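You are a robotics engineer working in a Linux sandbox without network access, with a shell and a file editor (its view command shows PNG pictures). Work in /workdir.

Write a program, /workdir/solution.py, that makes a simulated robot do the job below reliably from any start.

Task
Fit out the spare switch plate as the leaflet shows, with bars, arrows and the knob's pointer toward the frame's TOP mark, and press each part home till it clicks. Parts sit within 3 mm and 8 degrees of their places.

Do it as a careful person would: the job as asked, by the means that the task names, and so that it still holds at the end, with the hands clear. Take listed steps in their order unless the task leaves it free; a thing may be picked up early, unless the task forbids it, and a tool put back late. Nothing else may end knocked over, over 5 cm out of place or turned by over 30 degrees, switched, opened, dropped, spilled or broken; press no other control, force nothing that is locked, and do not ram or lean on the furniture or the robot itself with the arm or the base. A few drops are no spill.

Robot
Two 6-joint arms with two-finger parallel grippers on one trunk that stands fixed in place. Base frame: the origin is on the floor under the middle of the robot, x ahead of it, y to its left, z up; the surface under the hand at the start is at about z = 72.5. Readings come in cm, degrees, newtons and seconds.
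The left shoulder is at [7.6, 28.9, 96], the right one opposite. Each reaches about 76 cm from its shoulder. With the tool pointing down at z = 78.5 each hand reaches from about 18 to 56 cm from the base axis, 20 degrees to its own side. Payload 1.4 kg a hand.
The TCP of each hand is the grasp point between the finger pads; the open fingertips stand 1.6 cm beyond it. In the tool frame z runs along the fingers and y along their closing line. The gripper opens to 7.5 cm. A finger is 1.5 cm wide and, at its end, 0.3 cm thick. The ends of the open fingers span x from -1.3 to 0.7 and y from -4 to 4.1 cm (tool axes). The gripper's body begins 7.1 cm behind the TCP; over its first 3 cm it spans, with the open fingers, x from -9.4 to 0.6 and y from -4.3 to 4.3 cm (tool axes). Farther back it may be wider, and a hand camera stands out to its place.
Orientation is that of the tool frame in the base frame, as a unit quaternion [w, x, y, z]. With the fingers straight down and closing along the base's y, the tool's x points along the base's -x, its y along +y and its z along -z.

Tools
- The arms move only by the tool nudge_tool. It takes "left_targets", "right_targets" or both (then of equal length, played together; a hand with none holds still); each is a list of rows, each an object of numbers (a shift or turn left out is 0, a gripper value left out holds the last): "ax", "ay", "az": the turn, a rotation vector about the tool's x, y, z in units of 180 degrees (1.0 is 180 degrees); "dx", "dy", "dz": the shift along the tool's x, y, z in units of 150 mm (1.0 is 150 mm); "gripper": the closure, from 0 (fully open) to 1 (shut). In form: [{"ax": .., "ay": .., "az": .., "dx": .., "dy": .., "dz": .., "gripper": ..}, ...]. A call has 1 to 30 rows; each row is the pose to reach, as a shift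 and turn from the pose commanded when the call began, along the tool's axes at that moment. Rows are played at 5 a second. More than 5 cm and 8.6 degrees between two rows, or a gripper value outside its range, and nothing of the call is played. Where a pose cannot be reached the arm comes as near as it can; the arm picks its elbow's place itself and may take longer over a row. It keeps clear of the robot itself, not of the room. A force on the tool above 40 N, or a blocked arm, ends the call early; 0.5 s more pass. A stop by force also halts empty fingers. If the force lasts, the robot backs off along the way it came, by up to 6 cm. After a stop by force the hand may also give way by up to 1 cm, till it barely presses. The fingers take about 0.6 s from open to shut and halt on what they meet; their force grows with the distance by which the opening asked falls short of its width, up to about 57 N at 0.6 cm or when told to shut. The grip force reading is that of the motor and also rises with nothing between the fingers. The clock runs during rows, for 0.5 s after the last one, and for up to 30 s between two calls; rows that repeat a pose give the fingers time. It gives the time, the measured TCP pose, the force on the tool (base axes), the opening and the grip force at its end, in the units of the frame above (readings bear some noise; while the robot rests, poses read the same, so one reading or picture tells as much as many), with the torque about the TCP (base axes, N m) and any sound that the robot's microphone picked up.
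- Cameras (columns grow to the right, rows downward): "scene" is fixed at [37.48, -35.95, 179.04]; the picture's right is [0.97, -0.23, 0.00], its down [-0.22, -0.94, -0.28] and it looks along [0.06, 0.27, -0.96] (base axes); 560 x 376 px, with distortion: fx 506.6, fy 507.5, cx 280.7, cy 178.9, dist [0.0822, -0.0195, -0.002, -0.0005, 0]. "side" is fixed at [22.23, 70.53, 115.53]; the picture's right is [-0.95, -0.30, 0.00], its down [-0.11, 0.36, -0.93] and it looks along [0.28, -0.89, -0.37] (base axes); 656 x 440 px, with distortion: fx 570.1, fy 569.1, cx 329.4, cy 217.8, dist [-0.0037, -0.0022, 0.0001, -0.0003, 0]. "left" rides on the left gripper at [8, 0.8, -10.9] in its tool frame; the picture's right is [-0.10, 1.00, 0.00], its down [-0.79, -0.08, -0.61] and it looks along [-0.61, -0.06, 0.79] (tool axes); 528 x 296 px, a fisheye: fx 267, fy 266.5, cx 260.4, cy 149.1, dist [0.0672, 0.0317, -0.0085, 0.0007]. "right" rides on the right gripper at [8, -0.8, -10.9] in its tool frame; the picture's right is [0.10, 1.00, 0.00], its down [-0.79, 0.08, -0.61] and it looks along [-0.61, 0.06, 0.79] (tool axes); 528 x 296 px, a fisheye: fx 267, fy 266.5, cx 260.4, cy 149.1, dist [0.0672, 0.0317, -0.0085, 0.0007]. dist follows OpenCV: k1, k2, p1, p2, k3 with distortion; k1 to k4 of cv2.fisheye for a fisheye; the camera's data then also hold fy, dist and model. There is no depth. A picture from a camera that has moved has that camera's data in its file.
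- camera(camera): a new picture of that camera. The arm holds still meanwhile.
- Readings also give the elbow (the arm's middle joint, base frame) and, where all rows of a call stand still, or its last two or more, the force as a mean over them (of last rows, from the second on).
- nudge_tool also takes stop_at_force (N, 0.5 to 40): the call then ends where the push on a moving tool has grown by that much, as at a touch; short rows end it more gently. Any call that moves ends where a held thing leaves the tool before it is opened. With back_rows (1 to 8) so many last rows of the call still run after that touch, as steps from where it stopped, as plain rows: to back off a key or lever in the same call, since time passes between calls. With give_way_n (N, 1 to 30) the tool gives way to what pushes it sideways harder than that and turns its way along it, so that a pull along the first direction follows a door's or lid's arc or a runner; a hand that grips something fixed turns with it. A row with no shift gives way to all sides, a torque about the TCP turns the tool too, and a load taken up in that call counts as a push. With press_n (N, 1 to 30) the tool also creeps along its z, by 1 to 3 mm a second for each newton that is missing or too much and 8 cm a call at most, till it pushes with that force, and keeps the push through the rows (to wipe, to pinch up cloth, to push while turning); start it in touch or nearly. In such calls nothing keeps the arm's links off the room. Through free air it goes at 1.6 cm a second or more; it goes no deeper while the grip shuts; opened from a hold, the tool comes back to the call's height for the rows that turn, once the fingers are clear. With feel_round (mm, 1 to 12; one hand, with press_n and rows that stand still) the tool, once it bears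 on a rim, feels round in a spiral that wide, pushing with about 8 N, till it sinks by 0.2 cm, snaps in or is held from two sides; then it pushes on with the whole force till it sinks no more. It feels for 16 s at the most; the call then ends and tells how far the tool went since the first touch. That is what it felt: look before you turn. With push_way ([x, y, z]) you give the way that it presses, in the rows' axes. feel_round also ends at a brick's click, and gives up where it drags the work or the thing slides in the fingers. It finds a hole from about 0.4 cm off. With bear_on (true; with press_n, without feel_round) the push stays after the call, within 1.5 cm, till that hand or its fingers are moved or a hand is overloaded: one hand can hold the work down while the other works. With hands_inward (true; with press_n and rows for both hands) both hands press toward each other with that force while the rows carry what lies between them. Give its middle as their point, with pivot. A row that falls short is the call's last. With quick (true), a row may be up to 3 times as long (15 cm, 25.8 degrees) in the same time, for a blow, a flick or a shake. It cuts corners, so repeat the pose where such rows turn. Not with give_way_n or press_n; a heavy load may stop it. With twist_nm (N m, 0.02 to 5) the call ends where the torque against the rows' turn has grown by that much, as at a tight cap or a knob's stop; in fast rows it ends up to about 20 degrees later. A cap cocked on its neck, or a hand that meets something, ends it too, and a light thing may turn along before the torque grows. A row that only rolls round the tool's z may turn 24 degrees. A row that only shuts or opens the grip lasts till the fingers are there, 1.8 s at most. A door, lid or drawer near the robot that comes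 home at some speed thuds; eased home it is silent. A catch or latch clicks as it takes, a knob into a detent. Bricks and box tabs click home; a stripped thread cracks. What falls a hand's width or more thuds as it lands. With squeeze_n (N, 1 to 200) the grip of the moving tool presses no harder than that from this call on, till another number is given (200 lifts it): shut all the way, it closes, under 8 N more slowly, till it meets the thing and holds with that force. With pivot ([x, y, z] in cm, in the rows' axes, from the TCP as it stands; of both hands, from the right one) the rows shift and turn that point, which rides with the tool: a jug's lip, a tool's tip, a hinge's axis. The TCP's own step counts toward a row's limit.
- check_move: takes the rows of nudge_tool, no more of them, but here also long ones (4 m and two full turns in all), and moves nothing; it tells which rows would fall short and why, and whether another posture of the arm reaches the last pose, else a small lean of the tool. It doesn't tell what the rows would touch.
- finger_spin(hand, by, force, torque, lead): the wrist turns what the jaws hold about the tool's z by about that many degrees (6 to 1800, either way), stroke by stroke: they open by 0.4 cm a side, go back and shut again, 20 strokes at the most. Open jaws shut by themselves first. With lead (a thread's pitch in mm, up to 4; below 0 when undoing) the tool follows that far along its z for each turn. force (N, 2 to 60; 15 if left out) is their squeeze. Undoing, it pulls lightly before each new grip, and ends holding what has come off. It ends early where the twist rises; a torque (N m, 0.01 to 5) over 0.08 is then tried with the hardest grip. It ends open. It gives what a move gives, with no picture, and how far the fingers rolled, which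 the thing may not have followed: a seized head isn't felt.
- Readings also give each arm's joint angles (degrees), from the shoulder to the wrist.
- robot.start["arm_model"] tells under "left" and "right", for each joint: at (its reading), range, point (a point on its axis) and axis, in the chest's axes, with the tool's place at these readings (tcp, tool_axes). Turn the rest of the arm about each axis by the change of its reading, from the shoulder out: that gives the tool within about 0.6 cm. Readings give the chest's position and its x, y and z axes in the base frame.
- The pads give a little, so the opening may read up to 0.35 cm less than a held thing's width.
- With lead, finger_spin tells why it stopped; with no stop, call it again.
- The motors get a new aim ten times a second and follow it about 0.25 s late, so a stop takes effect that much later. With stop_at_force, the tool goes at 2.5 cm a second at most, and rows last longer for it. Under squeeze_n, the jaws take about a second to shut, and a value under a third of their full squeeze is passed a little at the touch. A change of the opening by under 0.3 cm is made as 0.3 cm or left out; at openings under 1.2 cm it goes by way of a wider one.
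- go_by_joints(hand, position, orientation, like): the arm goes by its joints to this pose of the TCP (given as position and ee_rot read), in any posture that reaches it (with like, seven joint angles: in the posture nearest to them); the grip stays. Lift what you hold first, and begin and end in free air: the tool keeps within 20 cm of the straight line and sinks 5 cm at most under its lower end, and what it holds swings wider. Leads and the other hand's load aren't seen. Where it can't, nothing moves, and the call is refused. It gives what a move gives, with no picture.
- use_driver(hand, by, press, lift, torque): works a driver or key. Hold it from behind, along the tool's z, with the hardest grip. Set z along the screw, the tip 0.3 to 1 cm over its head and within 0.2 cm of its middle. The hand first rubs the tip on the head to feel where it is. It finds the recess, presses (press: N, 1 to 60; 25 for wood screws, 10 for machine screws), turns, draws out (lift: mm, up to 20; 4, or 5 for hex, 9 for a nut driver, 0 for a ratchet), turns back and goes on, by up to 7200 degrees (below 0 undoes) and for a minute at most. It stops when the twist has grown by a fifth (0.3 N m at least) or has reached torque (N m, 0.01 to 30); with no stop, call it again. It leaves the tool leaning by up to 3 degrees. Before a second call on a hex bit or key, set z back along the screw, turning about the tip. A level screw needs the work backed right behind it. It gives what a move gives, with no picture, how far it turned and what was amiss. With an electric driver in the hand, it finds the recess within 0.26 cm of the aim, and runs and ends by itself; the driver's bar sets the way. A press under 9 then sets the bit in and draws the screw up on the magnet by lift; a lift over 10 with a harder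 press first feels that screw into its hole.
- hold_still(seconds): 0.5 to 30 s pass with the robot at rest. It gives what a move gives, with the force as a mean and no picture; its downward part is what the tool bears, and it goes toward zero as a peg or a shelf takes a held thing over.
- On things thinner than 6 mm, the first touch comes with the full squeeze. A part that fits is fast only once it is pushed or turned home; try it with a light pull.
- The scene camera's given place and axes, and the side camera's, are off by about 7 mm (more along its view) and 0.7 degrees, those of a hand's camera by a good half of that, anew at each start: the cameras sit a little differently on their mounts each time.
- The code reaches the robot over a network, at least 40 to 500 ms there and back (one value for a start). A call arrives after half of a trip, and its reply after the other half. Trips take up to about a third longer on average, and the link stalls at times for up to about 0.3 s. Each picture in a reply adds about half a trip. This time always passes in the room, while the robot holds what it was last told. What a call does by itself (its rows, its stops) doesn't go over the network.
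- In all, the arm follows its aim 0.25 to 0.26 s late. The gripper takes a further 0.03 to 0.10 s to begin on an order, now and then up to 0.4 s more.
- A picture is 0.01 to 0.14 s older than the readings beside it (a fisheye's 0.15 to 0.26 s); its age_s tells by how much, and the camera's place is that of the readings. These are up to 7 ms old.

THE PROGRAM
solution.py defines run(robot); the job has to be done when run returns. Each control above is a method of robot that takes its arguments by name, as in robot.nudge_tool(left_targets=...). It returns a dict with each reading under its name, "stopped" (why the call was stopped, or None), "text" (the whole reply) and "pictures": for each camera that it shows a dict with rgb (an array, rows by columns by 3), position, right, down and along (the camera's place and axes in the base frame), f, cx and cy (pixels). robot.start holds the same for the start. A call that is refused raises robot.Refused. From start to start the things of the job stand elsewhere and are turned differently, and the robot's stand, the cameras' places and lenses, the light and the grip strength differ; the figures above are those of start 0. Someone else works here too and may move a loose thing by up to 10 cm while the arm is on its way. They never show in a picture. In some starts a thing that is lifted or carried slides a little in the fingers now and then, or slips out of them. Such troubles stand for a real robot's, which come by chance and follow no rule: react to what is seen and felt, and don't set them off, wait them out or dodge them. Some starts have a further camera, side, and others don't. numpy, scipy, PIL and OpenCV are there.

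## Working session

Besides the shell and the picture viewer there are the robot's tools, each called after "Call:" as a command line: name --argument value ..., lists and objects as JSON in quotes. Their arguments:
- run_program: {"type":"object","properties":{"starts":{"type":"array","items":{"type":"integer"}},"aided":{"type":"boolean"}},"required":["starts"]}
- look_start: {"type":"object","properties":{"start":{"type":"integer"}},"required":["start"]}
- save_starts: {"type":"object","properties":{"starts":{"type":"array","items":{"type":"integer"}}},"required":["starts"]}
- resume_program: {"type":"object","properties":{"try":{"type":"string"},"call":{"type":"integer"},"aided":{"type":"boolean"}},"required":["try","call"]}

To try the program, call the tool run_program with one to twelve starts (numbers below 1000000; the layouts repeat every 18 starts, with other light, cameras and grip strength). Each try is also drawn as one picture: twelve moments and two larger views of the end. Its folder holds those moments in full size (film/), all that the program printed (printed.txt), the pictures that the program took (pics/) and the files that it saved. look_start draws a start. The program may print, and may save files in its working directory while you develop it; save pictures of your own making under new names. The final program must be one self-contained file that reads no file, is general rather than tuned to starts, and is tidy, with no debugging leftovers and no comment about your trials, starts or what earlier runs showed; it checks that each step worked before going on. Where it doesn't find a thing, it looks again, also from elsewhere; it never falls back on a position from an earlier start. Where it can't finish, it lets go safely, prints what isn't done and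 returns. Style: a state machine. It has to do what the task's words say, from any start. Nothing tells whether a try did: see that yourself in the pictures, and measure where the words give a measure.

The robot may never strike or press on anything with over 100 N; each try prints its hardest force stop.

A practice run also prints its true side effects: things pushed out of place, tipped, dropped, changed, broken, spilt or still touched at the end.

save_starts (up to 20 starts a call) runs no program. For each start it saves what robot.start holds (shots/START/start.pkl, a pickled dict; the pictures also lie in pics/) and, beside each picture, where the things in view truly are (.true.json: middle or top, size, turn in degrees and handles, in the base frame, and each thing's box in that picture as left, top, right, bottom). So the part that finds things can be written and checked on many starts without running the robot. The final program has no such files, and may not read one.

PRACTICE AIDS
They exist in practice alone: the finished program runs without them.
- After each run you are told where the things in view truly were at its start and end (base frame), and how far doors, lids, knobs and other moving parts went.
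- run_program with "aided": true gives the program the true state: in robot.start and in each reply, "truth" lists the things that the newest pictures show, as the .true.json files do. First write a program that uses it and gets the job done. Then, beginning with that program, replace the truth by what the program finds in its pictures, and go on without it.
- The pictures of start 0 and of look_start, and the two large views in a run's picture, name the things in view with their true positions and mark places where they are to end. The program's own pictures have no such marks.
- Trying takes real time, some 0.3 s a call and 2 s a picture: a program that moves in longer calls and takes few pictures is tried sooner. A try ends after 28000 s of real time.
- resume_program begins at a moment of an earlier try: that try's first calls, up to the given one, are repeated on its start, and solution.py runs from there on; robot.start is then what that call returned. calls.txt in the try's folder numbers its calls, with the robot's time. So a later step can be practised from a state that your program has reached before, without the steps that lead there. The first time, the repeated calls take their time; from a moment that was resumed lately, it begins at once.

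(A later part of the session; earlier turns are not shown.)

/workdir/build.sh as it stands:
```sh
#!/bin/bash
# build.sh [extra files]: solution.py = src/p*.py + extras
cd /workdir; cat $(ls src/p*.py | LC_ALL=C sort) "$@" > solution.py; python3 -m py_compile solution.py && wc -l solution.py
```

```bash
cd /workdir && cat src/p5b.py; diff src/p5b.py /tmp/src_046/p5b.py
```

```text
# ---------------------------------------------------------------- grips and plans

def thinned(points, cell):
    return points[np.unique((points / cell).round(), axis=0, return_index=True)[1]]


class Relief:
    """The heights of the things on the table, on a fine grid."""
    CORNER, CELL, SIZE = np.array([10.0, -70.0]), 0.1, np.array([760, 1400])
    TIPS = np.vstack([FINGER.corners, thinned(FINGER.edge[FINGER.edge[:, 2] > -2.5], 0.7),
                      thinned(FINGER.edge[FINGER.edge[:, 2] < -2.5], 2)])
    BULK = np.vstack([HAND.corners, thinned(np.vstack([HAND.edge, HAND.spots]), 2.5)])
    BULK = BULK[BULK[:, 2] > -15]

    def __init__(self, bodies):
        self.heights, self.maps = np.full(self.SIZE, TABLE, np.float32), {}
        solids = [xf(T, corners) for shape, T in bodies for corners, _ in shape.solids]
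        for corners in sorted(solids, key=lambda solid: solid[:, 2].max()):
            cells = ((corners[:, :2] - self.CORNER) / self.CELL).round().astype(np.int32)
            cv2.fillConvexPoly(self.heights, cv2.convexHull(cells[:, ::-1].copy()), corners[:, 2].max())

    def under(self, points, margin):
        """The greatest height within a margin round each point."""
        if margin not in self.maps:
            self.maps[margin] = cv2.dilate(self.heights, np.ones((2 * round(margin / self.CELL) + 1,) * 2, np.uint8))
        i, j = np.moveaxis(np.clip((points[..., :2] - self.CORNER) / self.CELL + 0.5, 0, self.SIZE - 1).astype(int), -1, 0)
        return self.maps[margin][i, j]

    def gap(self, points, margin):
        return (points[..., 2] - self.under(points, margin)).min(-1)

    def tool_gap(self, tools, openings, margin, extra=1.0):
        """How far the gripper could sink from each of these poses. Its body keeps a wider margin than the fingers."""
        gaps = [self.gap(xf(tools, self.BULK), margin + extra)]
        for s in (1, -1):
            finger = tools.copy()
            finger[:, :3, 3] += tools[:, :3, 1] * np.reshape(openings, (-1, 1)) * s / 2
            gaps.append(self.gap(xf(finger, self.TIPS * (1, s, 1)), margin))
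        return np.min(gaps, axis=0)

    def free_spots(self, count=3):
        """Places near the robot with room round them, the best first."""
        room = cv2.distanceTransform((self.heights < TABLE + 0.2).astype(np.uint8), cv2.DIST_L2, 3) * self.CELL
        spots = np.mgrid[29:47:1.0, -36:37:1.0].reshape(2, -1).T
        worth = np.minimum(room[tuple(((spots - self.CORNER) / self.CELL).astype(int).T)], 9)
        worth -= 0.1 * np.abs(spots[:, 1]) + 0.15 * np.abs(spots[:, 0] - 35)
        chosen = []
        for _ in range(count):
            chosen.append(spots[worth.argmax()])
            worth[np.linalg.norm(spots - chosen[-1], axis=1) < 12] = -np.inf
        return np.c_[chosen, np.full(count, TABLE)]


Handle = collections.namedtuple('Handle', 'closing width points bites cost')
Pick = collections.namedtuple('Pick', 'hand tool grip width')
Drag = collections.namedtuple('Drag', 'hand tool way force')
X, Y, Z = np.eye(3)
RIM = (BODY + FACE) / 2
ROLLS = np.arange(-180, 180, 7.5)
SIDES = (1, -1)


def round_handles(width, z, bites, cost):
    return [Handle(turn('z', angle)[:3, 0], width, [(0, 0, z)], bites, cost) for angle in range(0, 180, 15)]


def rail_handle(side, lean):
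    """A pinch of the cover's long rail so shallow that the inner finger stays above the modules."""
    closing = np.array([0, side * np.cos(np.radians(lean)), -np.sin(np.radians(lean))])
    width = closing @ (0, side * 2.12, -0.6)
    return Handle(closing, width, [(x, side * 2.33, 0.6) + closing * width / 2 for x in (-3.5, -1.2, 0, 1.2, 3.5)],
                  (0.35 + 0.005 * lean,), 0.03 * abs(lean - 10))


def across(z, bite, cost, offsets=(0,)):
    return Handle(Z, z, [(x, y, z / 2) for x in (-0.25, 0.25) for y in offsets], (bite,), cost)


NARROW = [Handle(Y, 4.47, [(x, 0, RIM) for x in (-0.35, 0, 0.35)], (0.5, 0.9), 0), Handle(X, 2.16, [(0, 0, RIM)], (0.8,), 0.3),
          Handle(Y, 3.76, [(0, 0, 0.7)], (0.7,), 0.5), Handle(Y, 3.76, [(x, 0, 0.4) for x in (-0.4, 0.4)], (0.3,), 2.5)]
WIDE = [Handle(Y, 4.47, [(x, 0, RIM) for x in (-1, 0, 1)], (0.8,), 0),
        Handle(X, 4.41, [(0, y, RIM) for y in (-1, 0, 1)], (0.8,), 0.1),
        Handle(Y, 3.76, [(0, 0, 0.7)], (0.7,), 0.5), Handle(X, 4.02, [(0, 0, 0.7)], (0.7,), 0.5)]
HANDLES = {
    'socket': WIDE, 'regulator': WIDE,
    'switch': NARROW + [across(BOSS, 0.6, 0.5), across(BOSS, 0.3, 2.5, (-1.2, 1.2))],
    'blank': NARROW + [across(FACE, 0.6, 0.5), across(FACE, 0.3, 2.5, (-1.2, 1.2))],
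    'cover': [rail_handle(side, lean) for side in (1, -1) for lean in (0, 8, 16, 24, 32)],
    'rocker': [Handle(Y, 4.4, [(0, 0, 0.5)], (0.15, 0.3), 0),
               Handle(X, 2.1, [(0, y, 0.5) for y in (-1.3, 0, 1.3)], (0.15, 0.3), 0.5)],
    'guard': [Handle(Y, 0.52, [(0, 0, 1.55)], (0.2, 0.4), 0)] + round_handles(4.0, 0.8, (0.45,), 1.0),
    'knob': round_handles(2.36, 0.9, (0.45,), 0) + round_handles(2.36, 1.15, (0.25,), 2) + [across(1.48, 0.7, 0.5)],
}


class Grips:
    """Ways to hold a thing: tool poses in its axes, with widths and costs. Along a row they roll about the closing line."""

    def __init__(self, poses, widths, costs):
        self.poses = np.array(poses)
        self.widths, self.costs = [np.broadcast_to(np.reshape(values, (len(poses), -1)), self.poses.shape[:2])
                                   for values in (widths, costs)]


@functools.lru_cache(None)
def grips_of(name):
    shape, rows = SHAPES[name], []
    for closing, width, points, bites, cost in HANDLES[kind(name)]:
        for point, bite, sign in itertools.product(points, bites, (1, -1)):
            poses = pose(align(Y, sign * closing), point) @ turn('y', ROLLS) @ shift(-0.05, 0, bite - TIP)
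            skin = np.vstack([Relief.BULK] + [(Relief.TIPS + (0, width / 2 + 0.1, 0)) * (1, s, 1) for s in (1, -1)])
            clear = shape.depth(xf(poses, skin).reshape(-1, 3)).reshape(len(poses), -1).min(1) > 0
            off_centre = np.linalg.norm(np.subtract(point, np.mean(points, axis=0)))
            rows.append((poses, width, np.where(clear, cost + 0.2 * off_centre + 0.5 * (max(bites) - bite), np.inf)))
    return Grips(*zip(*rows))


def leaning(costs):
    """Costs of setting down, where a thing may be let go at a slant from which it falls onto its foot."""
    return np.min([np.roll(costs, k, axis=-1) + 0.3 * k * k for k in range(-2, 3)], axis=0)


def pitch_of(tools):
    """By how many degrees the camera's side of the tool hangs down; the more, the flatter its view."""
    return np.degrees(np.arcsin(np.clip(-tools[..., 2, 0], 0, 1)))


class Plan:
    """The cheapest way of a part to its seat, by way of set-downs on the table where it needs them.

    It shuns the hands and tool poses with which a step has failed.
    """
    MOVE, LAST_RESORT, PLAY = 3.0, 25.0, 1.3

    def __init__(self, rig, name, things, shunned):
        self.rig, self.name, self.shape, self.grips, self.shunned = rig, name, SHAPES[name], grips_of(name), shunned
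        self.around = Relief([(SHAPES[other], T) for other, T in things.items() if other != name])
        self.raised = Relief([(SHAPES[other], shift(z=0.3) @ T) for other, T in things.items() if other != name])
        self.bare, self.seat = Relief([]), seat_of(name, things)
        rests = (self.shape.rests[:, None] @ self.shape.twins).reshape(-1, 4, 4)
        rests = rests[np.sort(np.unique(rests[:, 2].round(2) + 0.0, axis=0, return_index=True)[1])]
        rests = rests[:1] if name == 'cover' else rests
        yaws = turn('z', np.arange(0, 360, 30))
        stops = (pose(p=self.around.free_spots())[:, None, None] @ yaws[:, None] @ rests).reshape(-1, 4, 4)
        self.stops = stops[self.around.gap(xf(stops, self.shape.edge), 1.0) > -0.1]
        seating = self.MOVE + self.seating(self.grips).min((1, 2))
        self.onward = seating
        efforts = self.efforts(self.stops, self.grips, self.around)
        setting = leaning(efforts)
        for _ in range(3):
            self.to_go = (efforts + self.grips.costs + self.onward[:, None]).min((0, 2, 3))
            self.onward = np.minimum(seating, self.MOVE + (setting + self.to_go[:, None, None]).min(1, initial=np.inf))
        if name == 'cover' and 'rest' in things:
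            self.stops = np.concatenate([self.stops, things['rest'] @ shift(z=SUPPORTS['rest']) @ self.shape.twins])
            self.to_go = np.r_[self.to_go, self.LAST_RESORT, self.LAST_RESORT]
        self.everything = Relief([(SHAPES[other], T) for other, T in things.items()])

    def efforts(self, places, grips, relief, play=PLAY, margin=0.3, least=0.12):
        """For each hand, place of the part and grip: what it costs to be there, infinite where the hand cannot."""
        if len(places) * grips.widths.size > 50000:
            halves = np.array_split(places, 2)
            return np.concatenate([self.efforts(half, grips, relief, play, margin, least) for half in halves], 1)
        tools = places[:, None, None] @ grips.poses
        costs = np.full((len(SHOULDERS),) + tools.shape[:3], np.inf)
        index = np.argwhere((tools[..., 2, 2] < -0.55) & np.isfinite(grips.costs))
        tools, widths = tools[tuple(index.T)], grips.widths[tuple(index.T[1:])]
        q = np.array([self.rig.joints(hand, tools) for hand in SHOULDERS])
        keep = (leeway(q).max(0) > 3) & clear_of_stand(tools)
        index, tools, q = index[keep], tools[keep], q[:, keep]
        gap, slack = relief.tool_gap(tools, np.minimum(widths[keep] + play, 7.5), margin), leeway(q)
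        tilt = np.degrees(np.arccos(np.minimum(-tools[:, 2, 2], 1)))
        cost = (tilt / 35) ** 2 + (pitch_of(tools) / 40) ** 2 + 3 * np.maximum(0.45 - gap, 0)
        cost = cost + np.maximum(14 - slack, 0) ** 2 / 60 + np.maximum(40 - q[..., 2], 0) ** 2 / 18
        for hand, tool in self.shunned:
            distance, alike = np.linalg.norm((tools - tool)[:, :3, 3], axis=1), (tools * tool)[:, :3, :3].sum((1, 2)) > 2.9
            cost[list(SHOULDERS).index(hand)] += 0.5 * (distance < 8) + 1.5 * (alike & (distance < 4))
        costs[(slice(None), *index.T)] = np.where((slack > 3) & (gap > least), cost, np.inf)
        return costs

    def seating(self, grips, least=0.02):
        """The costs of seating the part, for each hand, side that it comes from, turn that leaves it alike, and grip."""
        fit, twins, small = FITS[self.name], self.shape.twins, self.name in CAPS
        entries = [self.seat @ shift(z=-1.5 if small else -1.0) @ way_in(self.name, side)[0][0] @ twins for side in SIDES]
        costs = np.stack([self.efforts(entry, grips, self.around, 0, 0, least) for entry in entries], 1)
        costs += self.efforts(self.seat @ shift(z=fit.low) @ twins, grips, self.around, 0.4, 0, least)[:, None]
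        tools = twins[:, None, None] @ grips.poses
        costs += (np.maximum(pitch_of(tools) - 18, 0) / (5 if small else 14)) ** 2
        if self.name == 'guard':
            costs[:, SIDES.index(1)] += 3  # from the other side, its one thick pin dips in first
        if self.name == 'cover':
            costs = np.where(np.multiply.outer(SIDES, (tools @ shift(z=TIP))[..., 1, 3]) < 0, costs, np.inf)
        return costs

    def first_grip(self, T):
        """The best Pick of the part where it lies, or None. It may meet the part askew, for the fingers turn it as they shut;
        but less so if it is large, or sits on something.
        """
        swivels = np.outer([0, 1, -1, 2, -2], [0, 0, 0, 0, 0, 0.2])
        stretches = RANDOM.normal(size=(300, 6)) * [0.15, 0.15, 0.15, 0.05, 0.05, 0.25]
        pivot = shift(*xf(T, self.shape.centre))
        stiffness = max(self.shape.radius / 5, 1 if self.shape.bottom(T) < TABLE + 0.4 else 4)
        for twists in (swivels, stretches):
            places = pivot @ twist(twists) @ inv(pivot) @ T
            costs = self.efforts(places, self.grips, self.everything) + self.grips.costs + self.onward[:, None]
            costs += np.linalg.norm(twists * [4, 4, 4, 20, 20, 10], axis=1)[:, None, None] * stiffness
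            h, k, m, a = np.unravel_index(costs.argmin(), costs.shape)
            if np.isfinite(costs.min()):
                grip = self.grips.poses[m, a]
                return Pick(list(SHOULDERS)[h], places[k] @ grip, grip, self.grips.widths[m, a])
        return None

    def hooks(self, hand, T, force):
        """Poses of the shut fingers behind an edge or a step of the part, the ways in which they draw it, and their costs.

        Poses that do not drive a far part still farther off are rare, so more are sought near those.
        """
        corners, middle = xf(T, self.shape.corners), xf(T, self.shape.centre)
        outward = unit((middle - SHOULDERS[hand]) * (1, 1, 0))
        heading, tilt, roll, beyond = RANDOM.uniform((-40, -20, -115, -2.5), (40, 62, 115, 1.6), (200000, 4)).T
        heading += np.degrees(np.arctan2(outward[1], outward[0]))
        ways = -turn('z', heading + RANDOM.normal(0, 70, len(heading)))[:, :3, 0]
        tips = middle - ways * (((middle - corners) @ ways.T).max(0) + beyond)[:, None]
        tools = pose(p=tips) @ turn('z', heading) @ turn('y', -tilt) @ DOWN @ turn('z', roll) @ shift(z=-TIP)
        tools, ways, costs = self.catching(hand, T, force, tools)
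        for _ in range(3 * bool(len(tools))):
            parents = tools[ways @ outward <= max((ways @ outward).min(), 0.1)]
            twists = RANDOM.normal(size=(6000, 6)) * [0.35, 0.35, 0.35, 0.06, 0.06, 0.2]
            tools = np.concatenate([parents, RANDOM.choice(parents, 6000) @ shift(z=TIP) @ twist(twists) @ shift(z=-TIP)])
            tools, ways, costs = self.catching(hand, T, force, tools)
        return tools, ways, costs

    def catching(self, hand, T, force, tools):
        """Those of the tool's poses that catch the part when lowered, with the ways in which it then slides, and their costs.

        Fingers that bear down with some force hold even behind a low step; those that are only held at a height need a high one.
        """
        top, middle, alone = xf(T, self.shape.corners)[:, 2].max(), xf(T, self.shape.centre), Relief([(self.shape, T)])
        tools = tools[leeway(self.rig.joints(hand, tools)) > 0][:12000]
        room = self.raised.tool_gap(tools, 0, 0.3, 0.3) - 0.2
        spare = np.maximum(room - alone.tool_gap(tools, 0, 0, 0.5), 0)
        tools[:, 2, 3] -= room - spare
        tips, axes = xf(tools, TIP * UP), tools[:, :3, 2]
        ways = unit((middle - tips - 0.8 * axes * (top - tips[:, 2:]) / axes[:, 2:]) * (1, 1, 0))
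        close, far = [alone.tool_gap(pose(p=ways * ahead) @ tools, 0, 0, 0.5) for ahead in (0.3, 1.5)]
        depth, slack = np.minimum(close, spare) - far, leeway(self.rig.joints(hand, tools))
        costs = 3 * (1 + axes[:, 2]) + (1.5 if force else 4) / np.clip(depth, 0.1, 1.2) + np.maximum(12 - slack, 0) ** 2 / 30
        good = (slack > 2) & ((depth > 0.18) & (tips[:, 2] - spare < TABLE + 1.2) if force else (depth > 0.55) & (spare == 0))
        good[good] = self.keeps_off(tools[good], force)
        tools, ways, costs, level = tools[good], ways[good], costs[good], (far + depth / 2)[good]
        ring = turn('z', np.arange(0, 360, 20))[:, :3, 0]
        normals = unit(np.transpose([alone.tool_gap(pose(p=0.9 * ways + d) @ tools, 0, 0, 0.5) < level for d in ring]) @ ring)
        return tools, unit(normals + 0.5 * ways), costs + 8 * (1 - (normals * ways).sum(1))

    def keeps_off(self, tools, force):
        """Whether the shut gripper keeps off the other things; if it bears down, also when it slips down to the table."""
        fall = np.minimum(self.bare.tool_gap(tools, 0, 0, 0), 1.8) - 0.01 if force else 0
        return self.raised.tool_gap(tools, 0, 0.3, 0.3) > fall

    def drag(self, T):
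        """The best Drag, by which shut fingers hook the part and draw it to a better place, or None.

        The part soon rolls off the fingers' narrow edge, so with that they go only a short stretch at a time.
        """
        outline, middle = xf(T, thinned(self.shape.edge, 0.3)), xf(T, self.shape.centre)
        shifts = np.array([turn('z', angle)[:3, 0] * length for angle in range(0, 360, 10) for length in (3, 5, 8, 12, 17, 24)])
        steps = np.linspace(0, 1, 17)[:, None, None] * shifts
        free = (self.around.gap(outline + steps[3:, :, None], 0.4) > -0.1).all(0)
        free &= middle[0] + shifts[:, 0] < max(middle[0] + 0.1, 60)
        if not free.any():
            return None
        shifts, steps, best = shifts[free], steps[:, free], (np.inf, None)
        taking = [self.efforts(pose(p=shifts) @ about(middle, rot(angle * UP)) @ T, self.grips, self.around)
                  for angle in (0, 0.5, 1)]
        inward = shifts[:, None] - np.arange(0, 15)[:, None] * X
        penned = (self.around.gap(outline + inward[:, :, None], 0.4) < -0.1).any(1)
        taking = np.minimum((taking + self.grips.costs + self.onward[:, None]).min((1, 3, 4)), 40 + 15 * penned).mean(0)
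        for (hand, shoulder), force in itertools.product(SHOULDERS.items(), (3, 0)):
            tools, ways, costs = self.hooks(hand, T, force)
            skews = np.degrees(np.arccos(np.clip(ways @ unit(shifts).T, -1, 1)))
            costs = np.where(skews < 25, costs[:, None] + (skews / 10) ** 2, np.inf)
            costs += taking + 0.3 * np.linalg.norm(shifts, axis=1) + 0.15 * np.linalg.norm(middle + shifts - shoulder, axis=1)
            for k in np.argsort(costs.min(0, initial=np.inf)):
                tried = np.array([j for j in np.argsort(costs[:, k])[:200] if costs[j, k] < best[0]], int)
                poses = pose(p=steps[:, k, None]) @ tools[tried]
                safe = self.keeps_off(poses.reshape(-1, 4, 4), force).reshape(poses.shape[:2])
                for j in tried[(safe & clear_of_stand(poses) & (leeway(self.rig.joints(hand, poses)) > 2)).all(0)][:1]:
                    broadside = abs(tools[j, :3, 1] @ unit(shifts[k])) > 0.55
                    share = 1 if broadside else min(1, 6 / np.linalg.norm(shifts[k]))
                    best = costs[j, k], Drag(hand, tools[j], share * shifts[k], force)
        return best[1]

    def destination(self, hand, grip, width, bonus):
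        """The poses that take the part in this grip into its seat, which has a bonus; else one pose on the table; or none."""
        h, rolls, fit = list(SHOULDERS).index(hand), np.arange(-2, 3), FITS[self.name]
        seating = self.seating(Grips([[grip]], width, 0), fit.low - fit.caught)[h, :, :, 0, 0]
        rolled = grip @ shift(z=TIP - 0.6) @ turn('y', 7.5 * rolls) @ shift(z=0.6 - TIP)
        setting = self.efforts(self.stops, Grips([rolled], width, 0), self.around, least=-0.4)[h, :, 0]
        setting += 0.3 * rolls ** 2 + np.minimum(self.to_go, 50)[:, None]
        if seating.min() - bonus < setting.min(initial=np.inf):
            side, twin = np.unravel_index(seating.argmin(), seating.shape)
            return self.seat @ way_in(self.name, SIDES[side])[0] @ self.shape.twins[twin]
        if np.isfinite(setting.min(initial=np.inf)):
            k, a = np.unravel_index(setting.argmin(), setting.shape)
            T = self.stops[k] @ rolled[a] @ inv(grip)
            return [shift(z=self.shape.bottom(self.stops[k]) - self.shape.bottom(T)) @ T]
        return []
215c215
<         """Poses of the shut fingers behind an edge or a step of the part, the ways in which they draw it, and their costs.
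---
>         """Poses of the shut fingers behind an edge or a step of the part, the ways in which they can draw it, and their costs.
217c217
<         Poses that do not drive a far part still farther off are rare, so more are sought near those.
---
>         Fingers that bear down with some force hold even behind a low step; those that are only held at a height need a high one.
220d219
<         outward = unit((middle - SHOULDERS[hand]) * (1, 1, 0))
222,223c221,223
<         heading += np.degrees(np.arctan2(outward[1], outward[0]))
<         ways = -turn('z', heading + RANDOM.normal(0, 70, len(heading)))[:, :3, 0]
---
>         heading += np.degrees(np.arctan2(*(middle - SHOULDERS[hand])[1::-1]))
>         aside = RANDOM.normal(0, 70, len(heading))
>         ways = -turn('z', heading + aside)[:, :3, 0]
226,240c226,227
<         tools, ways, costs = self.catching(hand, T, force, tools)
<         for _ in range(3 * bool(len(tools))):
<             parents = tools[ways @ outward <= max((ways @ outward).min(), 0.1)]
<             twists = RANDOM.normal(size=(6000, 6)) * [0.35, 0.35, 0.35, 0.06, 0.06, 0.2]
<             tools = np.concatenate([parents, RANDOM.choice(parents, 6000) @ shift(z=TIP) @ twist(twists) @ shift(z=-TIP)])
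<             tools, ways, costs = self.catching(hand, T, force, tools)
<         return tools, ways, costs
< 
<     def catching(self, hand, T, force, tools):
<         """Those of the tool's poses that catch the part when lowered, with the ways in which it then slides, and their costs.
< 
<         Fingers that bear down with some force hold even behind a low step; those that are only held at a height need a high one.
<         """
<         top, middle, alone = xf(T, self.shape.corners)[:, 2].max(), xf(T, self.shape.centre), Relief([(self.shape, T)])
<         tools = tools[leeway(self.rig.joints(hand, tools)) > 0][:12000]
---
>         near = np.flatnonzero(leeway(self.rig.joints(hand, tools)) > 0)[:12000]
>         tools, costs, alone = tools[near], (tilt[near] / 45) ** 2 + np.abs(aside[near]) / 20, Relief([(self.shape, T)])
245c232,233
<         ways = unit((middle - tips - 0.8 * axes * (top - tips[:, 2:]) / axes[:, 2:]) * (1, 1, 0))
---
>         touches = tips + 0.8 * axes * (corners[:, 2].max() - tips[:, 2:]) / axes[:, 2:]
>         ways = unit((middle - touches) * (1, 1, 0))
248c236
<         costs = 3 * (1 + axes[:, 2]) + (1.5 if force else 4) / np.clip(depth, 0.1, 1.2) + np.maximum(12 - slack, 0) ** 2 / 30
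---
>         costs += (1.5 if force else 4) / np.clip(depth, 0.1, 1.2) + np.maximum(12 - slack, 0) ** 2 / 30
251,254c239
<         tools, ways, costs, level = tools[good], ways[good], costs[good], (far + depth / 2)[good]
<         ring = turn('z', np.arange(0, 360, 20))[:, :3, 0]
<         normals = unit(np.transpose([alone.tool_gap(pose(p=0.9 * ways + d) @ tools, 0, 0, 0.5) < level for d in ring]) @ ring)
<         return tools, unit(normals + 0.5 * ways), costs + 8 * (1 - (normals * ways).sum(1))
---
>         return tools[good], ways[good], costs[good]
```

```bash
cd /workdir && ls -ld --time-style=full-iso runs/04[3-6]* | awk '{print $6,$7,$9}'; cat go.sh; cat x/rec.py; cat x/cfg.py; nproc
```

```text
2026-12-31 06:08:24.506033201 runs/043_start53
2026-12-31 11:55:51.145812319 runs/044_start111
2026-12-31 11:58:49.345818832 runs/044_start164
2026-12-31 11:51:12.385802131 runs/044_start64
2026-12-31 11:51:27.749802692 runs/044_start65
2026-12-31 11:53:21.193806839 runs/044_start66
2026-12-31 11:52:57.545805974 runs/044_start67
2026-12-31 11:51:13.789802182 runs/044_start68
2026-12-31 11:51:25.525802611 runs/044_start70
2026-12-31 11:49:42.065798830 runs/044_start71
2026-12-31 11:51:36.985803030 runs/044_start72
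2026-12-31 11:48:08.793795421 runs/044_start77
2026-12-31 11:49:59.549799469 runs/044_start78
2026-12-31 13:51:01.690064894 runs/045_start111
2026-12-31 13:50:17.646063284 runs/045_start164
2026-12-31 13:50:18.962063332 runs/045_start72
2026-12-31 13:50:03.470062766 runs/045_start77
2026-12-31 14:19:16.342126832 runs/046_start198
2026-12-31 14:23:17.810135658 runs/046_start199
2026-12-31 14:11:18.998109386 runs/046_start200
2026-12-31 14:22:04.162132966 runs/046_start201
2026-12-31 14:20:32.242129606 runs/046_start202
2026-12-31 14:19:42.526127789 runs/046_start203
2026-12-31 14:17:15.746122425 runs/046_start205
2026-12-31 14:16:53.666121618 runs/046_start206
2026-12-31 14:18:44.954125685 runs/046_start207
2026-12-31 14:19:10.130126605 runs/046_start210
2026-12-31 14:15:07.282117729 runs/046_start213
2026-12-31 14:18:57.002126125 runs/046_start214
#!/bin/bash
# go.sh "python dict items for CFG"
cd /workdir; echo "CFG.update($1)" > x/cfg.py; ./build.sh x/rec.py x/cfg.py; date

import pickle, time, os
np.set_printoptions(precision=2,suppress=True,linewidth=200)
S6=np.array([1,1,1,57.3,57.3,57.3])
def flush():
    rc=[l for l in LOG if l[0]=='recheck']
    if rc: print('    recheck',' '.join(f'{l[1]}:{l[2]}/{l[3]}' for l in sorted(rc,key=lambda l:l[2])[:4]))
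    for l in LOG:
        if l[0]!='recheck': print('   ',*l)
    LOG.clear()
def say(*a): flush(); print(*a)
class Recorder:
    """dev only"""
    def __init__(s,robot): s.r=robot; s.start=robot.start; s.Refused=robot.Refused; s.n=0; s.log=[]; s.t=robot.start['t']
    def __getattr__(s,n):
        def call(**kw):
            r=getattr(s.r,n)(**kw); s.n+=1; s.log.append((n,kw,{k:v for k,v in r.items() if k!='pictures'})); s.t=r.get('t',s.t)
            odd={k:v for k,v in r.items() if k not in('t','pictures','text','stopped') and not k.startswith(('left_','right_','chest')) and 'joints allow' not in k and k!='stops so far'}
            if odd and n!='camera': LOG.append(('ODD',s.n,odd))
            return r
        return call
    def save(s): pickle.dump(s.log,open('rec.pkl','wb'))
def bright(img): return (np.clip(img[...,::-1]/255*1.4,0,1)**.75*255).astype(np.uint8)
def overlay(view,items,scale=2):
    im=cv2.resize(bright(view.image),None,fx=scale,fy=scale,interpolation=cv2.INTER_CUBIC); scene=[(s,inv(view.T)@T) for s,T in items]
    for i,(sh,T) in enumerate(scene):
        idx,n=visible_edges(view,scene,i,.3)
        for u in view.project(xf(T,sh.edge[idx])): cv2.circle(im,tuple(np.round(((u+.5)*scale-.5)*8).astype(int)),5,(0,255,0) if i==0 else (0,0,255),-1,cv2.LINE_AA,3)
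    return im
_refine=Bench.refine
def refine(s,arm,view,bodies,*a,**k):
    g=_refine(s,arm,view,bodies,*a,**k); cv2.imwrite(f'o{s.robot.n:04d}.jpg',overlay(view,[(b.shape,b.T) for b in bodies])[:470,150:900]); return g
Bench.refine=refine
_hv=Bench.hand_view
def hand_view(s,arm): s.last=_hv(s,arm); return s.last
Bench.hand_view=hand_view
_mh=Bench.measure_held
def measure_held(s):
    try: return _mh(s)
    finally: cv2.imwrite(f'o{s.robot.n:04d}.jpg',overlay(s.last,[(SHAPES[s.held.name],s.held.arm.tool@s.held.T)])[:470,150:900])
Bench.measure_held=measure_held
def keep(job,state):
    b=job.bench; h=b.held and (b.held.arm.hand,)+tuple(b.held[1:]); os.makedirs('st',exist_ok=True)
    pickle.dump(dict(things=b.things,seated=b.seated,tc=b.table_colours,se=b.scene_error,rig=b.rig.__dict__,held=h,aims={k:a.aim for k,a in b.arms.items()},n=b.robot.n,state=state,
        name=job.name,arm=job.arm and job.arm.hand,way=job.way,counts=job.counts,shunned=[tuple(p) for p in job.shunned]),open(f'st/{b.robot.n}.pkl','wb'))
def restore(job,path):
    d=pickle.load(open(path,'rb')); b=job.bench; b.things.update(d['things']); b.seated,b.table_colours,b.scene_error=d['seated'],d['tc'],d['se']; b.rig.__dict__.update(d['rig'])
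    h=d['held']; b.held=h and Held(b.arms[h[0]],*h[1:]); b.robot.n=d['n']
    for k,a in b.arms.items(): a.aim=d['aims'][k]
    job.name,job.arm,job.way,job.counts,job.shunned=d['name'],b.arms.get(d['arm']),d['way'],d['counts'],[p[:2] for p in d['shunned']]
    if job.name and h: job.plan=Plan(b.rig,job.name,b.things,job.shunned)
    return getattr(job,d['state'])
def werr(A,B):
    """B relative to A in world axes"""
    return np.r_[B[:3,3]-A[:3,3],np.degrees(rotvec(B[:3,:3]@A[:3,:3].T))]
class Stop(Exception): pass
CFG={}
def traced(name):
    f=getattr(Job,name)
    def g(s):
        say(f'[{s.bench.robot.n} t={s.bench.robot.t:.0f} cpu={time.process_time():.0f}] {s.name} {name}'); keep(s,name)
        if name=='recover':
            CFG['troubles']=CFG.get('troubles',99)-1
            if CFG['troubles']<0: raise Stop
        if (s.name,name)==CFG.get('until') or s.counts[name]>CFG.get('repeat',99): raise Stop
        try: return f(s)
        finally: flush()
    g.__name__=name; setattr(Job,name,g)
for _n in [n for n in vars(Job) if n[0]!='_' and callable(getattr(Job,n)) and getattr(Job,n).__code__.co_argcount==1 and n not in ('offset','lies_on_table','misplaced','clicked') and not isinstance(vars(Job)[n],property)]: traced(_n)
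import builtins,re
LINES=[]
AB=dict(calibrate='CAL',choose='',survey='sv',sweep='SWEEP',look='lk',grasp='gr',fetch='FETCH',nudge='NUDGE',carry='ca',set_down='sd',gauge='ga',insert='in',press='pr',check='ck',recover='RECOVER',finish='FIN')
def summary(lines,every=False):
    out=[]; cur=None; line=''
    plain=lambda line: re.fullmatch(r' (sv lk gr ca( sd lk gr ca)?( ga)? in pr \* ck|CAL.0.)',line.split(':',1)[1])
    for l in lines:
        m=re.match(r'\[(\d+) t=(\d+) cpu=(\d+)\] (.*) (\w+)$',l)
        if m:
            n,t,cpu,name,st=m.groups()
            if st=='choose': continue
            if name!=cur:
                if line and (every or not plain(line)): out.append(line)
                cur=name; line=f'{name} @{n}:'
            a=AB.get(st,st); line+=' '+a+(f'({n})' if a.isupper() or line.split().count(a)>=1+(st in('look','grasp','carry')) else '')
        elif l.startswith('    ODD'): line+=' *' if "'snap'" in l else '' if 'left the tool' in l else ' {'+l.strip()[4:70]+'}'
        elif not l.startswith(' '): line+=' <'+l.strip().replace('; the commanded pose is now the measured one','')[:90]+'>'
    return '\n'.join(out+[line])
def run(robot):
    global print
    print=lambda *a: LINES.append(' '.join(map(str,a)))
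    robot=Recorder(robot); job=Job(robot)
    try: job.run(restore(job,'/workdir/runs/%s/st/%d.pkl'%CFG['resume']) if 'resume' in CFG else job.calibrate)
    except Stop: say('STOPPED')
    finally: flush(); robot.save(); open('log.txt','w').write('\n'.join(LINES)+'\n'); builtins.print(summary(LINES))
CFG.update(troubles=8,repeat=15)
2
```

```bash
cd /workdir && cat src/p7.py
```

```text
# ---------------------------------------------------------------- the job

class Job:
    """The state machine. Each state is a method that gives the next one."""
    PATIENCE = 30
    SIGHTINGS = ((-80, 50), (-20, 60), (30, 70), (-40, 35))

    def __init__(self, robot):
        self.bench = Bench(robot)
        self.rig, self.things = self.bench.rig, self.bench.things
        self.name = self.arm = self.plan = self.way = None
        self.counts, self.shunned, self.silent = collections.Counter(), [], []
        self.troubles = Trouble, robot.Refused, np.linalg.LinAlgError, ValueError, LookupError, cv2.error

    def run(self, state):
        """Goes from state to state, till the job is done or one state has come up too often for a part."""
        while state:
            self.counts[state.__name__] += 1
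            try:
                state = state() if self.counts[state.__name__] <= self.PATIENCE else self.finish()
            except self.troubles as trouble:
                print(f'{self.name or "setting up"}: {trouble}')
                state = self.recover

    def find_all(self, parking):
        """Parks the arms, and searches the scene camera's picture for whatever is not known."""
        for arm in self.bench.arms.values():
            self.bench.park(arm, parking)
        view = self.bench.scene_view()
        self.bench.recheck(view)
        locate(view, self.things, WORK_AREA, self.name is not None, self.bench.refuted)
        return view

    def lies_on_table(self):
        return SHAPES[self.name].bottom(self.things[self.name]) < TABLE + 0.4

    def approach(self, tool):
        """Hovers over a pose at the part and looks again. Gives that pose as corrected, or None if the part has been moved."""
        before = self.things[self.name]
        self.bench.travel(self.arm, self.rig.joints(self.arm.hand, shift(z=4.5) @ tool), 7.5)
        self.arm.settle(self.arm.aimed, np.inf)
        if self.bench.observe(self.arm, self.name, False) and np.less(apart(before, self.things[self.name]), (1.0, 8)).all():
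            return self.things[self.name] @ inv(before) @ tool
        return None

    def let_go(self, play):
        """Opens the fingers by so much, and lifts them off the part."""
        arm, name, T, width = self.bench.held
        arm.relax()
        self.things[name], self.bench.held = arm.tool @ T, None
        arm.grip(max(width + play, 1.3))
        arm.line(shift(z=4.5) @ arm.aimed, step=1.2)

    def set_out(self, may_seat):
        """Takes the held part to above its seat, or else to above a place on the table."""
        arm, _, T, width = self.bench.held
        bonus = 2 + 3 * max(self.counts['set_down'] - 2, 0) if may_seat else -np.inf
        self.way = self.plan.destination(arm.hand, inv(T), width, bonus)
        if not len(self.way):
            raise Trouble('it can be put down nowhere')
        self.bench.travel(arm, self.rig.joints(arm.hand, shift(z=2.0) @ self.way[0] @ inv(T)))

    def hover(self, T):
        """Steers the held part to a pose above its seat. Tells whether both were seen there."""
        self.bench.watch(self.arm)
        self.arm.settle(T @ inv(self.bench.held.T))
        return self.bench.watch(self.arm)

    def offset(self):
        """Where the held part is seen to be, from its seat."""
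        self.bench.watch(self.arm)
        LOG.append(('seen', off_seat(self.name, self.things, self.arm.tool @ self.bench.held.T) * [1, 1, 1, 57.3, 57.3, 57.3], self.arm.reply[self.arm.hand + '_contact_force']))
        return off_seat(self.name, self.things, self.arm.tool @ self.bench.held.T)[:3]

    def clicked(self):
        return any(arm.clicks for arm in self.bench.arms.values())

    def misplaced(self):
        """Whether the part, as last seen, is beside its seat or askew in it. The round knob is at first held to a closer turn."""
        off = off_seat(self.name, self.things, self.things[self.name])
        tilt, yaw, height = np.degrees(np.hypot(*off[3:5])), np.degrees(abs(off[5])), max(off[2], 0)
        highest = 0.47 if self.name == 'cover' else FITS[self.name].caught + 0.3
        widest = min(3 + self.counts['insert'] + 3 * self.clicked(), 6.5) if self.name == 'knob' else 6
        return np.hypot(*off[:2]) > 0.3 + 0.1 * height or tilt > 7 + 5 * height or yaw > widest or height > highest

    # the states

    def calibrate(self):
        """Finds the things, and learns the errors of both arms from the frame."""
        bench = self.bench
        for arm in bench.arms.values():
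            bench.measure_mount(arm)
        view = self.find_all(1 - self.counts['calibrate'] % 2)
        if 'frame' not in self.things:
            raise Trouble('the frame is not to be seen')
        bench.level_scene(view)
        for hand, arm in bench.arms.items():
            side = np.sign(SHOULDERS[hand][1])
            if sum(bench.sight_frame(arm, side * heading, steepness) for heading, steepness in self.SIGHTINGS) < 2:
                del self.things['frame']
                raise Trouble(f'the {hand} camera does not find the frame')
        return self.choose

    def choose(self):
        """Takes the leaflet's next part."""
        self.name = next((name for name in LEAFLET if name not in self.bench.seated), None)
        self.counts, self.shunned, self.bench.refuted = collections.Counter(), [], []
        return self.survey if self.name else self.finish

    def survey(self):
        """Looks over the table, and searches for whatever is no longer where it was."""
        self.bench.recheck(self.bench.scene_view())
        if set(THINGS) - set(self.things):
            self.find_all(0)
        if self.name not in self.things:
            self.find_all(1)
        return self.look if self.name in self.things else self.sweep

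    def sweep(self):
        """Searches the table with the hand cameras, and last the part's seat if it has been there."""
        bench = self.bench
        for spot in np.array([(x, y, TABLE) for k, y in enumerate(range(-45, 46, 18)) for x in (31, 49, 68)[::(-1) ** k]]):
            arm, q = bench.viewpoint(spot, bench.arms.values(), 27.0)
            bench.travel(arm, q, 7.5)
            bench.search(arm, self.name, spot)
            if self.name in self.things:
                return self.look
        bench.refuted = []
        if not self.counts['insert']:
            raise Trouble('it is not to be found')
        self.things[self.name] = seat_of(self.name, self.things)
        return self.check

    def look(self):
        """Measures the part from close by."""
        steepness = (75, 60, 45)[self.counts['survey'] % 3]
        arm, q = self.bench.viewpoint(self.bench.middle(self.name), self.bench.arms.values(), steepness=steepness)
        self.bench.travel(arm, q, 7.5)
        if self.bench.observe(arm, self.name, True):
            return self.grasp
        return self.sweep if self.counts['survey'] % 3 == 0 else self.survey

    def grasp(self):
        """Takes the part in the grip that leads best to its seat."""
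        bench, name = self.bench, self.name
        self.plan = Plan(self.rig, name, self.things, self.shunned)
        pick = self.plan.first_grip(self.things[name])
        if (pick is None or self.counts['misses'] > 2) and name != 'cover' and self.lies_on_table():
            return self.fetch
        if pick is None:
            raise Trouble('no hand can take it')
        arm = self.arm = bench.arms[pick.hand]
        LOG.append(('pick', pick.hand, pick.width, self.rig.joints(pick.hand, pick.tool), xf(pick.grip, (0, 0, TIP)), pick.grip[:3, 2]))
        self.shunned.append((pick.hand, pick.tool))
        self.counts['misses'] += 1
        tool = self.approach(pick.tool)
        if tool is None:
            return self.look if name in self.things else self.survey
        arm.grip(pick.width + Plan.PLAY + 0.3)
        arm.settle(tool, 0.2 if name in CAPS else 0.35)
        if kind(name) in ('cover', 'rocker'):
            bench.align_with(arm, name)
            if apart(tool, arm.tool)[0] > 0.2:
                arm.settle(tool, 0.2)
        miss = (inv(arm.tool) @ tool)[:3, 3]
        if np.linalg.norm(miss) > 0.6:
            raise Trouble('the fingers do not get round it')
        arm.grip(pick.width - 0.8 if pick.width > 2 else 0)
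        LOG.append(('gripped', miss, arm.opening))
        if not -0.45 < arm.opening - pick.width < 0.3:
            arm.grip(max(arm.opening, pick.width) + Plan.PLAY)
            raise Trouble('the fingers did not shut on it as they should')
        arm.grip(0)
        del self.things[name]
        for each in bench.arms.values():
            each.clicks = 0
        bench.held = Held(arm, name, pose(p=miss * (1, 0, 1)) @ inv(pick.grip), arm.opening)
        arm.line(shift(z=4.5) @ arm.aimed, step=1.0)
        self.shunned.pop()
        self.counts['misses'] = self.counts['with this grip'] = 0
        return self.carry

    def fetch(self):
        """Draws a part that cannot be taken where it lies to a better place."""
        drag, self.counts['misses'] = self.plan.drag(self.things[self.name]), 0
        if drag is None:
            raise Trouble('no hand can reach it')
        hand, tool, way, force = drag
        arm = self.arm = self.bench.arms[hand]
        LOG.append(('drag', hand, self.rig.joints(hand, tool), way, force))
        tool = self.approach(tool)
        if tool is not None:
            arm.grip(0)
            arm.settle(shift(z=1.2) @ tool)
            arm.line(shift(z=-0.8) @ tool, step=0.5)
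            postures = paced(hand, arm.straight(tool, pose(p=way) @ tool), 0.7, 3)
            aims = [pushing(hand, q, TIP * UP, -force * UP) for q in postures]
            arm.play(np.vstack([np.linspace(arm.aim, aims[0], 6), aims]), lag=np.inf)
            LOG.append(('dragged', (arm.tool - tool)[:3, 3], arm.reply[hand + '_contact_force']))
            self.things[self.name] = shift(*(arm.tool - tool)[:2, 3]) @ self.things[self.name]
            arm.line(shift(z=4.5) @ arm.tool, step=1.0)
        return self.look if self.name in self.things else self.survey

    def carry(self):
        """Sees how the part sits in the fingers, and takes it to its seat or to where it is to be gripped anew."""
        self.counts['with this grip'] += 1
        self.set_out(self.bench.measure_held() is not None and self.counts['with this grip'] <= 5)
        if (self.bench.measure_held() or 0) > 0.4:
            return self.carry
        return self.set_down if len(self.way) == 1 else self.gauge if self.name in CAPS else self.insert

    def set_down(self):
        """Puts the part down."""
        tool, shape = self.way[0] @ inv(self.bench.held.T), SHAPES[self.name]
        self.arm.line(shift(z=0.8) @ tool, step=1.0)
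        self.arm.line(shift(z=-0.6) @ tool, step=0.4)
        self.let_go(Plan.PLAY)
        self.things[self.name] = at_rest(shape, self.things[self.name], self.things)
        self.shunned += [(self.arm.hand, tool)] * (not self.lies_on_table())
        return self.look

    def gauge(self):
        """Rests a small part on the rim of its seat, to feel how far from the camera it sits in the fingers."""
        bench, arm, level = self.bench, self.arm, pose(self.way[-1, :3, :3], self.way[0, :3, 3])
        if not self.hover(level):
            return self.carry
        arm.line(shift(z=-2.5) @ level @ inv(bench.held.T), step=0.4)
        error = self.offset()[2] - FITS[self.name].rim
        sight = bench.held.T[:3, 3] - self.rig.errors(arm.hand)[2][:3, 3]
        bench.held = bench.held._replace(T=pose(p=-sight * np.clip(error, -0.5, 0.5) / (arm.tool[2, :3] @ sight)) @ bench.held.T)
        arm.line(level @ inv(bench.held.T), self.way[0] @ inv(bench.held.T), step=1.0)
        return self.insert

    def insert(self):
        """Steers the part over its seat, and slides it in."""
        bench, arm = self.bench, self.arm
        if not self.hover(self.way[0]):
            return self.carry
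        LOG.append(('hover', between(self.way[0], arm.tool @ bench.held.T) * [1, 1, 1, 57.3, 57.3, 57.3]))
        seat = seat_of(self.name, self.things)
        forces = way_in(self.name, np.sign((inv(seat) @ self.way[0])[1, 3]))[1] @ seat[:3, :3].T
        tools = [arm.overdone(T @ inv(bench.held.T), T[:3, 3], force) for T, force in zip(self.way[1:], forces[1:])]
        arm.line(tools[0], step=0.35)
        LOG.append(('on', off_seat(self.name, self.things, arm.tool @ bench.held.T) * [1, 1, 1, 57.3, 57.3, 57.3], arm.reply[arm.hand + '_contact_force']))
        arm.line(*tools[1:], step=0.35 if len(tools) < 5 else 0.7, lag=4.0)
        x, y, z = self.offset()
        if z < FITS[self.name].caught and np.hypot(x, y) < (1.6 if self.name == 'cover' else 0.7):
            self.let_go(0.6)
            self.counts['presses'] = 0
            return self.check if arm.clicks else self.press
        self.shunned.append((arm.hand, self.way[-1] @ inv(bench.held.T)))
        self.plan = Plan(self.rig, self.name, self.things, self.shunned)
        arm.line(shift(z=2.5) @ arm.tool, step=0.8)
        return self.carry

    def press(self):
        """Presses the part home with the fingertips; the long cover at one place after another."""
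        bench, name, fit = self.bench, self.name, FITS[self.name]
        self.counts['presses'] += 1
        along = (6, 0, -6)[self.counts['presses'] % 3] * (name == 'cover')
        arm, tool, touch = bench.fingertips(name, (along, 0, fit.face), fit.opening, fit.skew)
        self.arm = arm
        LOG.append(('tips', arm.hand, self.rig.joints(arm.hand, tool)))
        bench.travel(arm, self.rig.joints(arm.hand, shift(z=4.0) @ tool), max(fit.opening, 4.5))
        if not (bench.inspect(arm, name) or self.counts['check']) or self.misplaced():
            return self.check
        arm.grip(fit.opening)
        arm.line(shift(z=-0.3) @ tool, step=0.8)
        arm.press(touch)
        arm.line(shift(z=4.0) @ tool, step=1.2)
        return self.check

    def nudge(self):
        """Pushes a cover that lies on the modules from its lower side, till it bears on them and drops."""
        bench, seat = self.bench, seat_of('cover', self.things)
        lie = inv(seat) @ self.things['cover']
        lean = lie[:2, 3] + (7.5, 2.5) * lie[:2, 2]
        axis = np.abs(lean).argmax()
        outward = np.sign(lean[axis]) * np.eye(3)[axis]
        edge, gap = outward * SHAPES['cover'].high - 0.8 * UP, 2.0 + abs(lie[axis, 3])
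        arm, tool, _ = bench.fingertips('cover', edge + gap * outward, 0, 90)
        self.arm, self.counts['presses'], inward = arm, 0, -seat[:3, :3] @ outward
        LOG.append(('nudge', arm.hand, lean, outward, self.rig.joints(arm.hand, tool)))
        bench.travel(arm, self.rig.joints(arm.hand, shift(z=4.0) @ tool), 0)
        arm.settle(tool, 0.5)
        arm.line(arm.overdone(pose(p=(gap - 0.5) * inward) @ tool, xf(seat, edge), 3 * inward), step=0.35, lag=4.0)
        LOG.append(('nudged', (inv(seat) @ arm.tool - inv(seat) @ tool)[:3, 3], gap, arm.reply[arm.hand + '_contact_force']))
        arm.line(tool, shift(z=4.0) @ tool, step=1.0)
        self.things['cover'] = pose(p=abs(lie[axis, 3]) * inward) @ self.things['cover']
        return self.check

    def check(self):
        """Sees whether the part has clicked and sits in its place."""
        bench, name = self.bench, self.name
        self.arm.grip(7.5)
        seen = bench.inspect(self.arm, name)
        for steepness in (80, 50):
            if not seen or self.misplaced():
                self.arm, q = bench.viewpoint(bench.middle(name), bench.arms.values(), 17.0, steepness=steepness)
                bench.travel(self.arm, q, 7.5)
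                seen |= bench.inspect(self.arm, name)
        if not seen:
            del self.things[name]
            return self.survey
        off, presses = off_seat(name, self.things, self.things[name]), self.counts['presses']
        slidable = name == 'cover' and np.hypot(*off[:2]) < 2.5 and self.counts['nudge'] < 6 * self.counts['insert']
        if self.misplaced():
            return self.nudge if slidable else self.grasp
        clicked = self.clicked()
        if off[2] < 0.25 + 0.05 * presses * clicked and (clicked or presses > 5):
            self.things[name] = seat_of(name, self.things)
            bench.seated.append(name)
            self.silent += [name] * (not clicked)
            return self.choose
        perched = off[2] > 0.3 and not clicked and presses > 0
        return self.nudge if perched and slidable else self.grasp if perched and presses % 3 == 0 else self.press

    def recover(self):
        """Gets clear after a step that failed."""
        bench = self.bench
        if bench.held:
            bench.held.arm.grip(0)
            if bench.held.arm.opening < 0.2:
                bench.held = None
        for arm in bench.arms.values():
            if arm.tool[2, 3] < TABLE + 9:
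                arm.line(shift(z=4.0) @ arm.aimed, step=1.0)
        if bench.held or not self.name:
            return self.carry if bench.held else self.calibrate
        at_seat = self.name in self.things and not self.misplaced()
        return self.check if at_seat else self.survey

    def finish(self):
        """Puts down whatever is held, takes the hands clear, and tells what is not done."""
        with contextlib.suppress(*self.troubles):
            if self.bench.held:
                self.set_out(False)
                self.set_down()
        for arm in self.bench.arms.values():
            with contextlib.suppress(*self.troubles):
                arm.grip(7.5)
                self.bench.park(arm)
        left = [name for name in LEAFLET if name not in self.bench.seated]
        if self.silent:
            print('In place, but not heard to click: ' + ', '.join(self.silent))
        if left:
            print('Not fitted: ' + ', '.join(left))
        if not left + self.silent:
            print('The switch plate is fitted out.')


def run(robot):
    job = Job(robot)
    job.run(job.calibrate)
```

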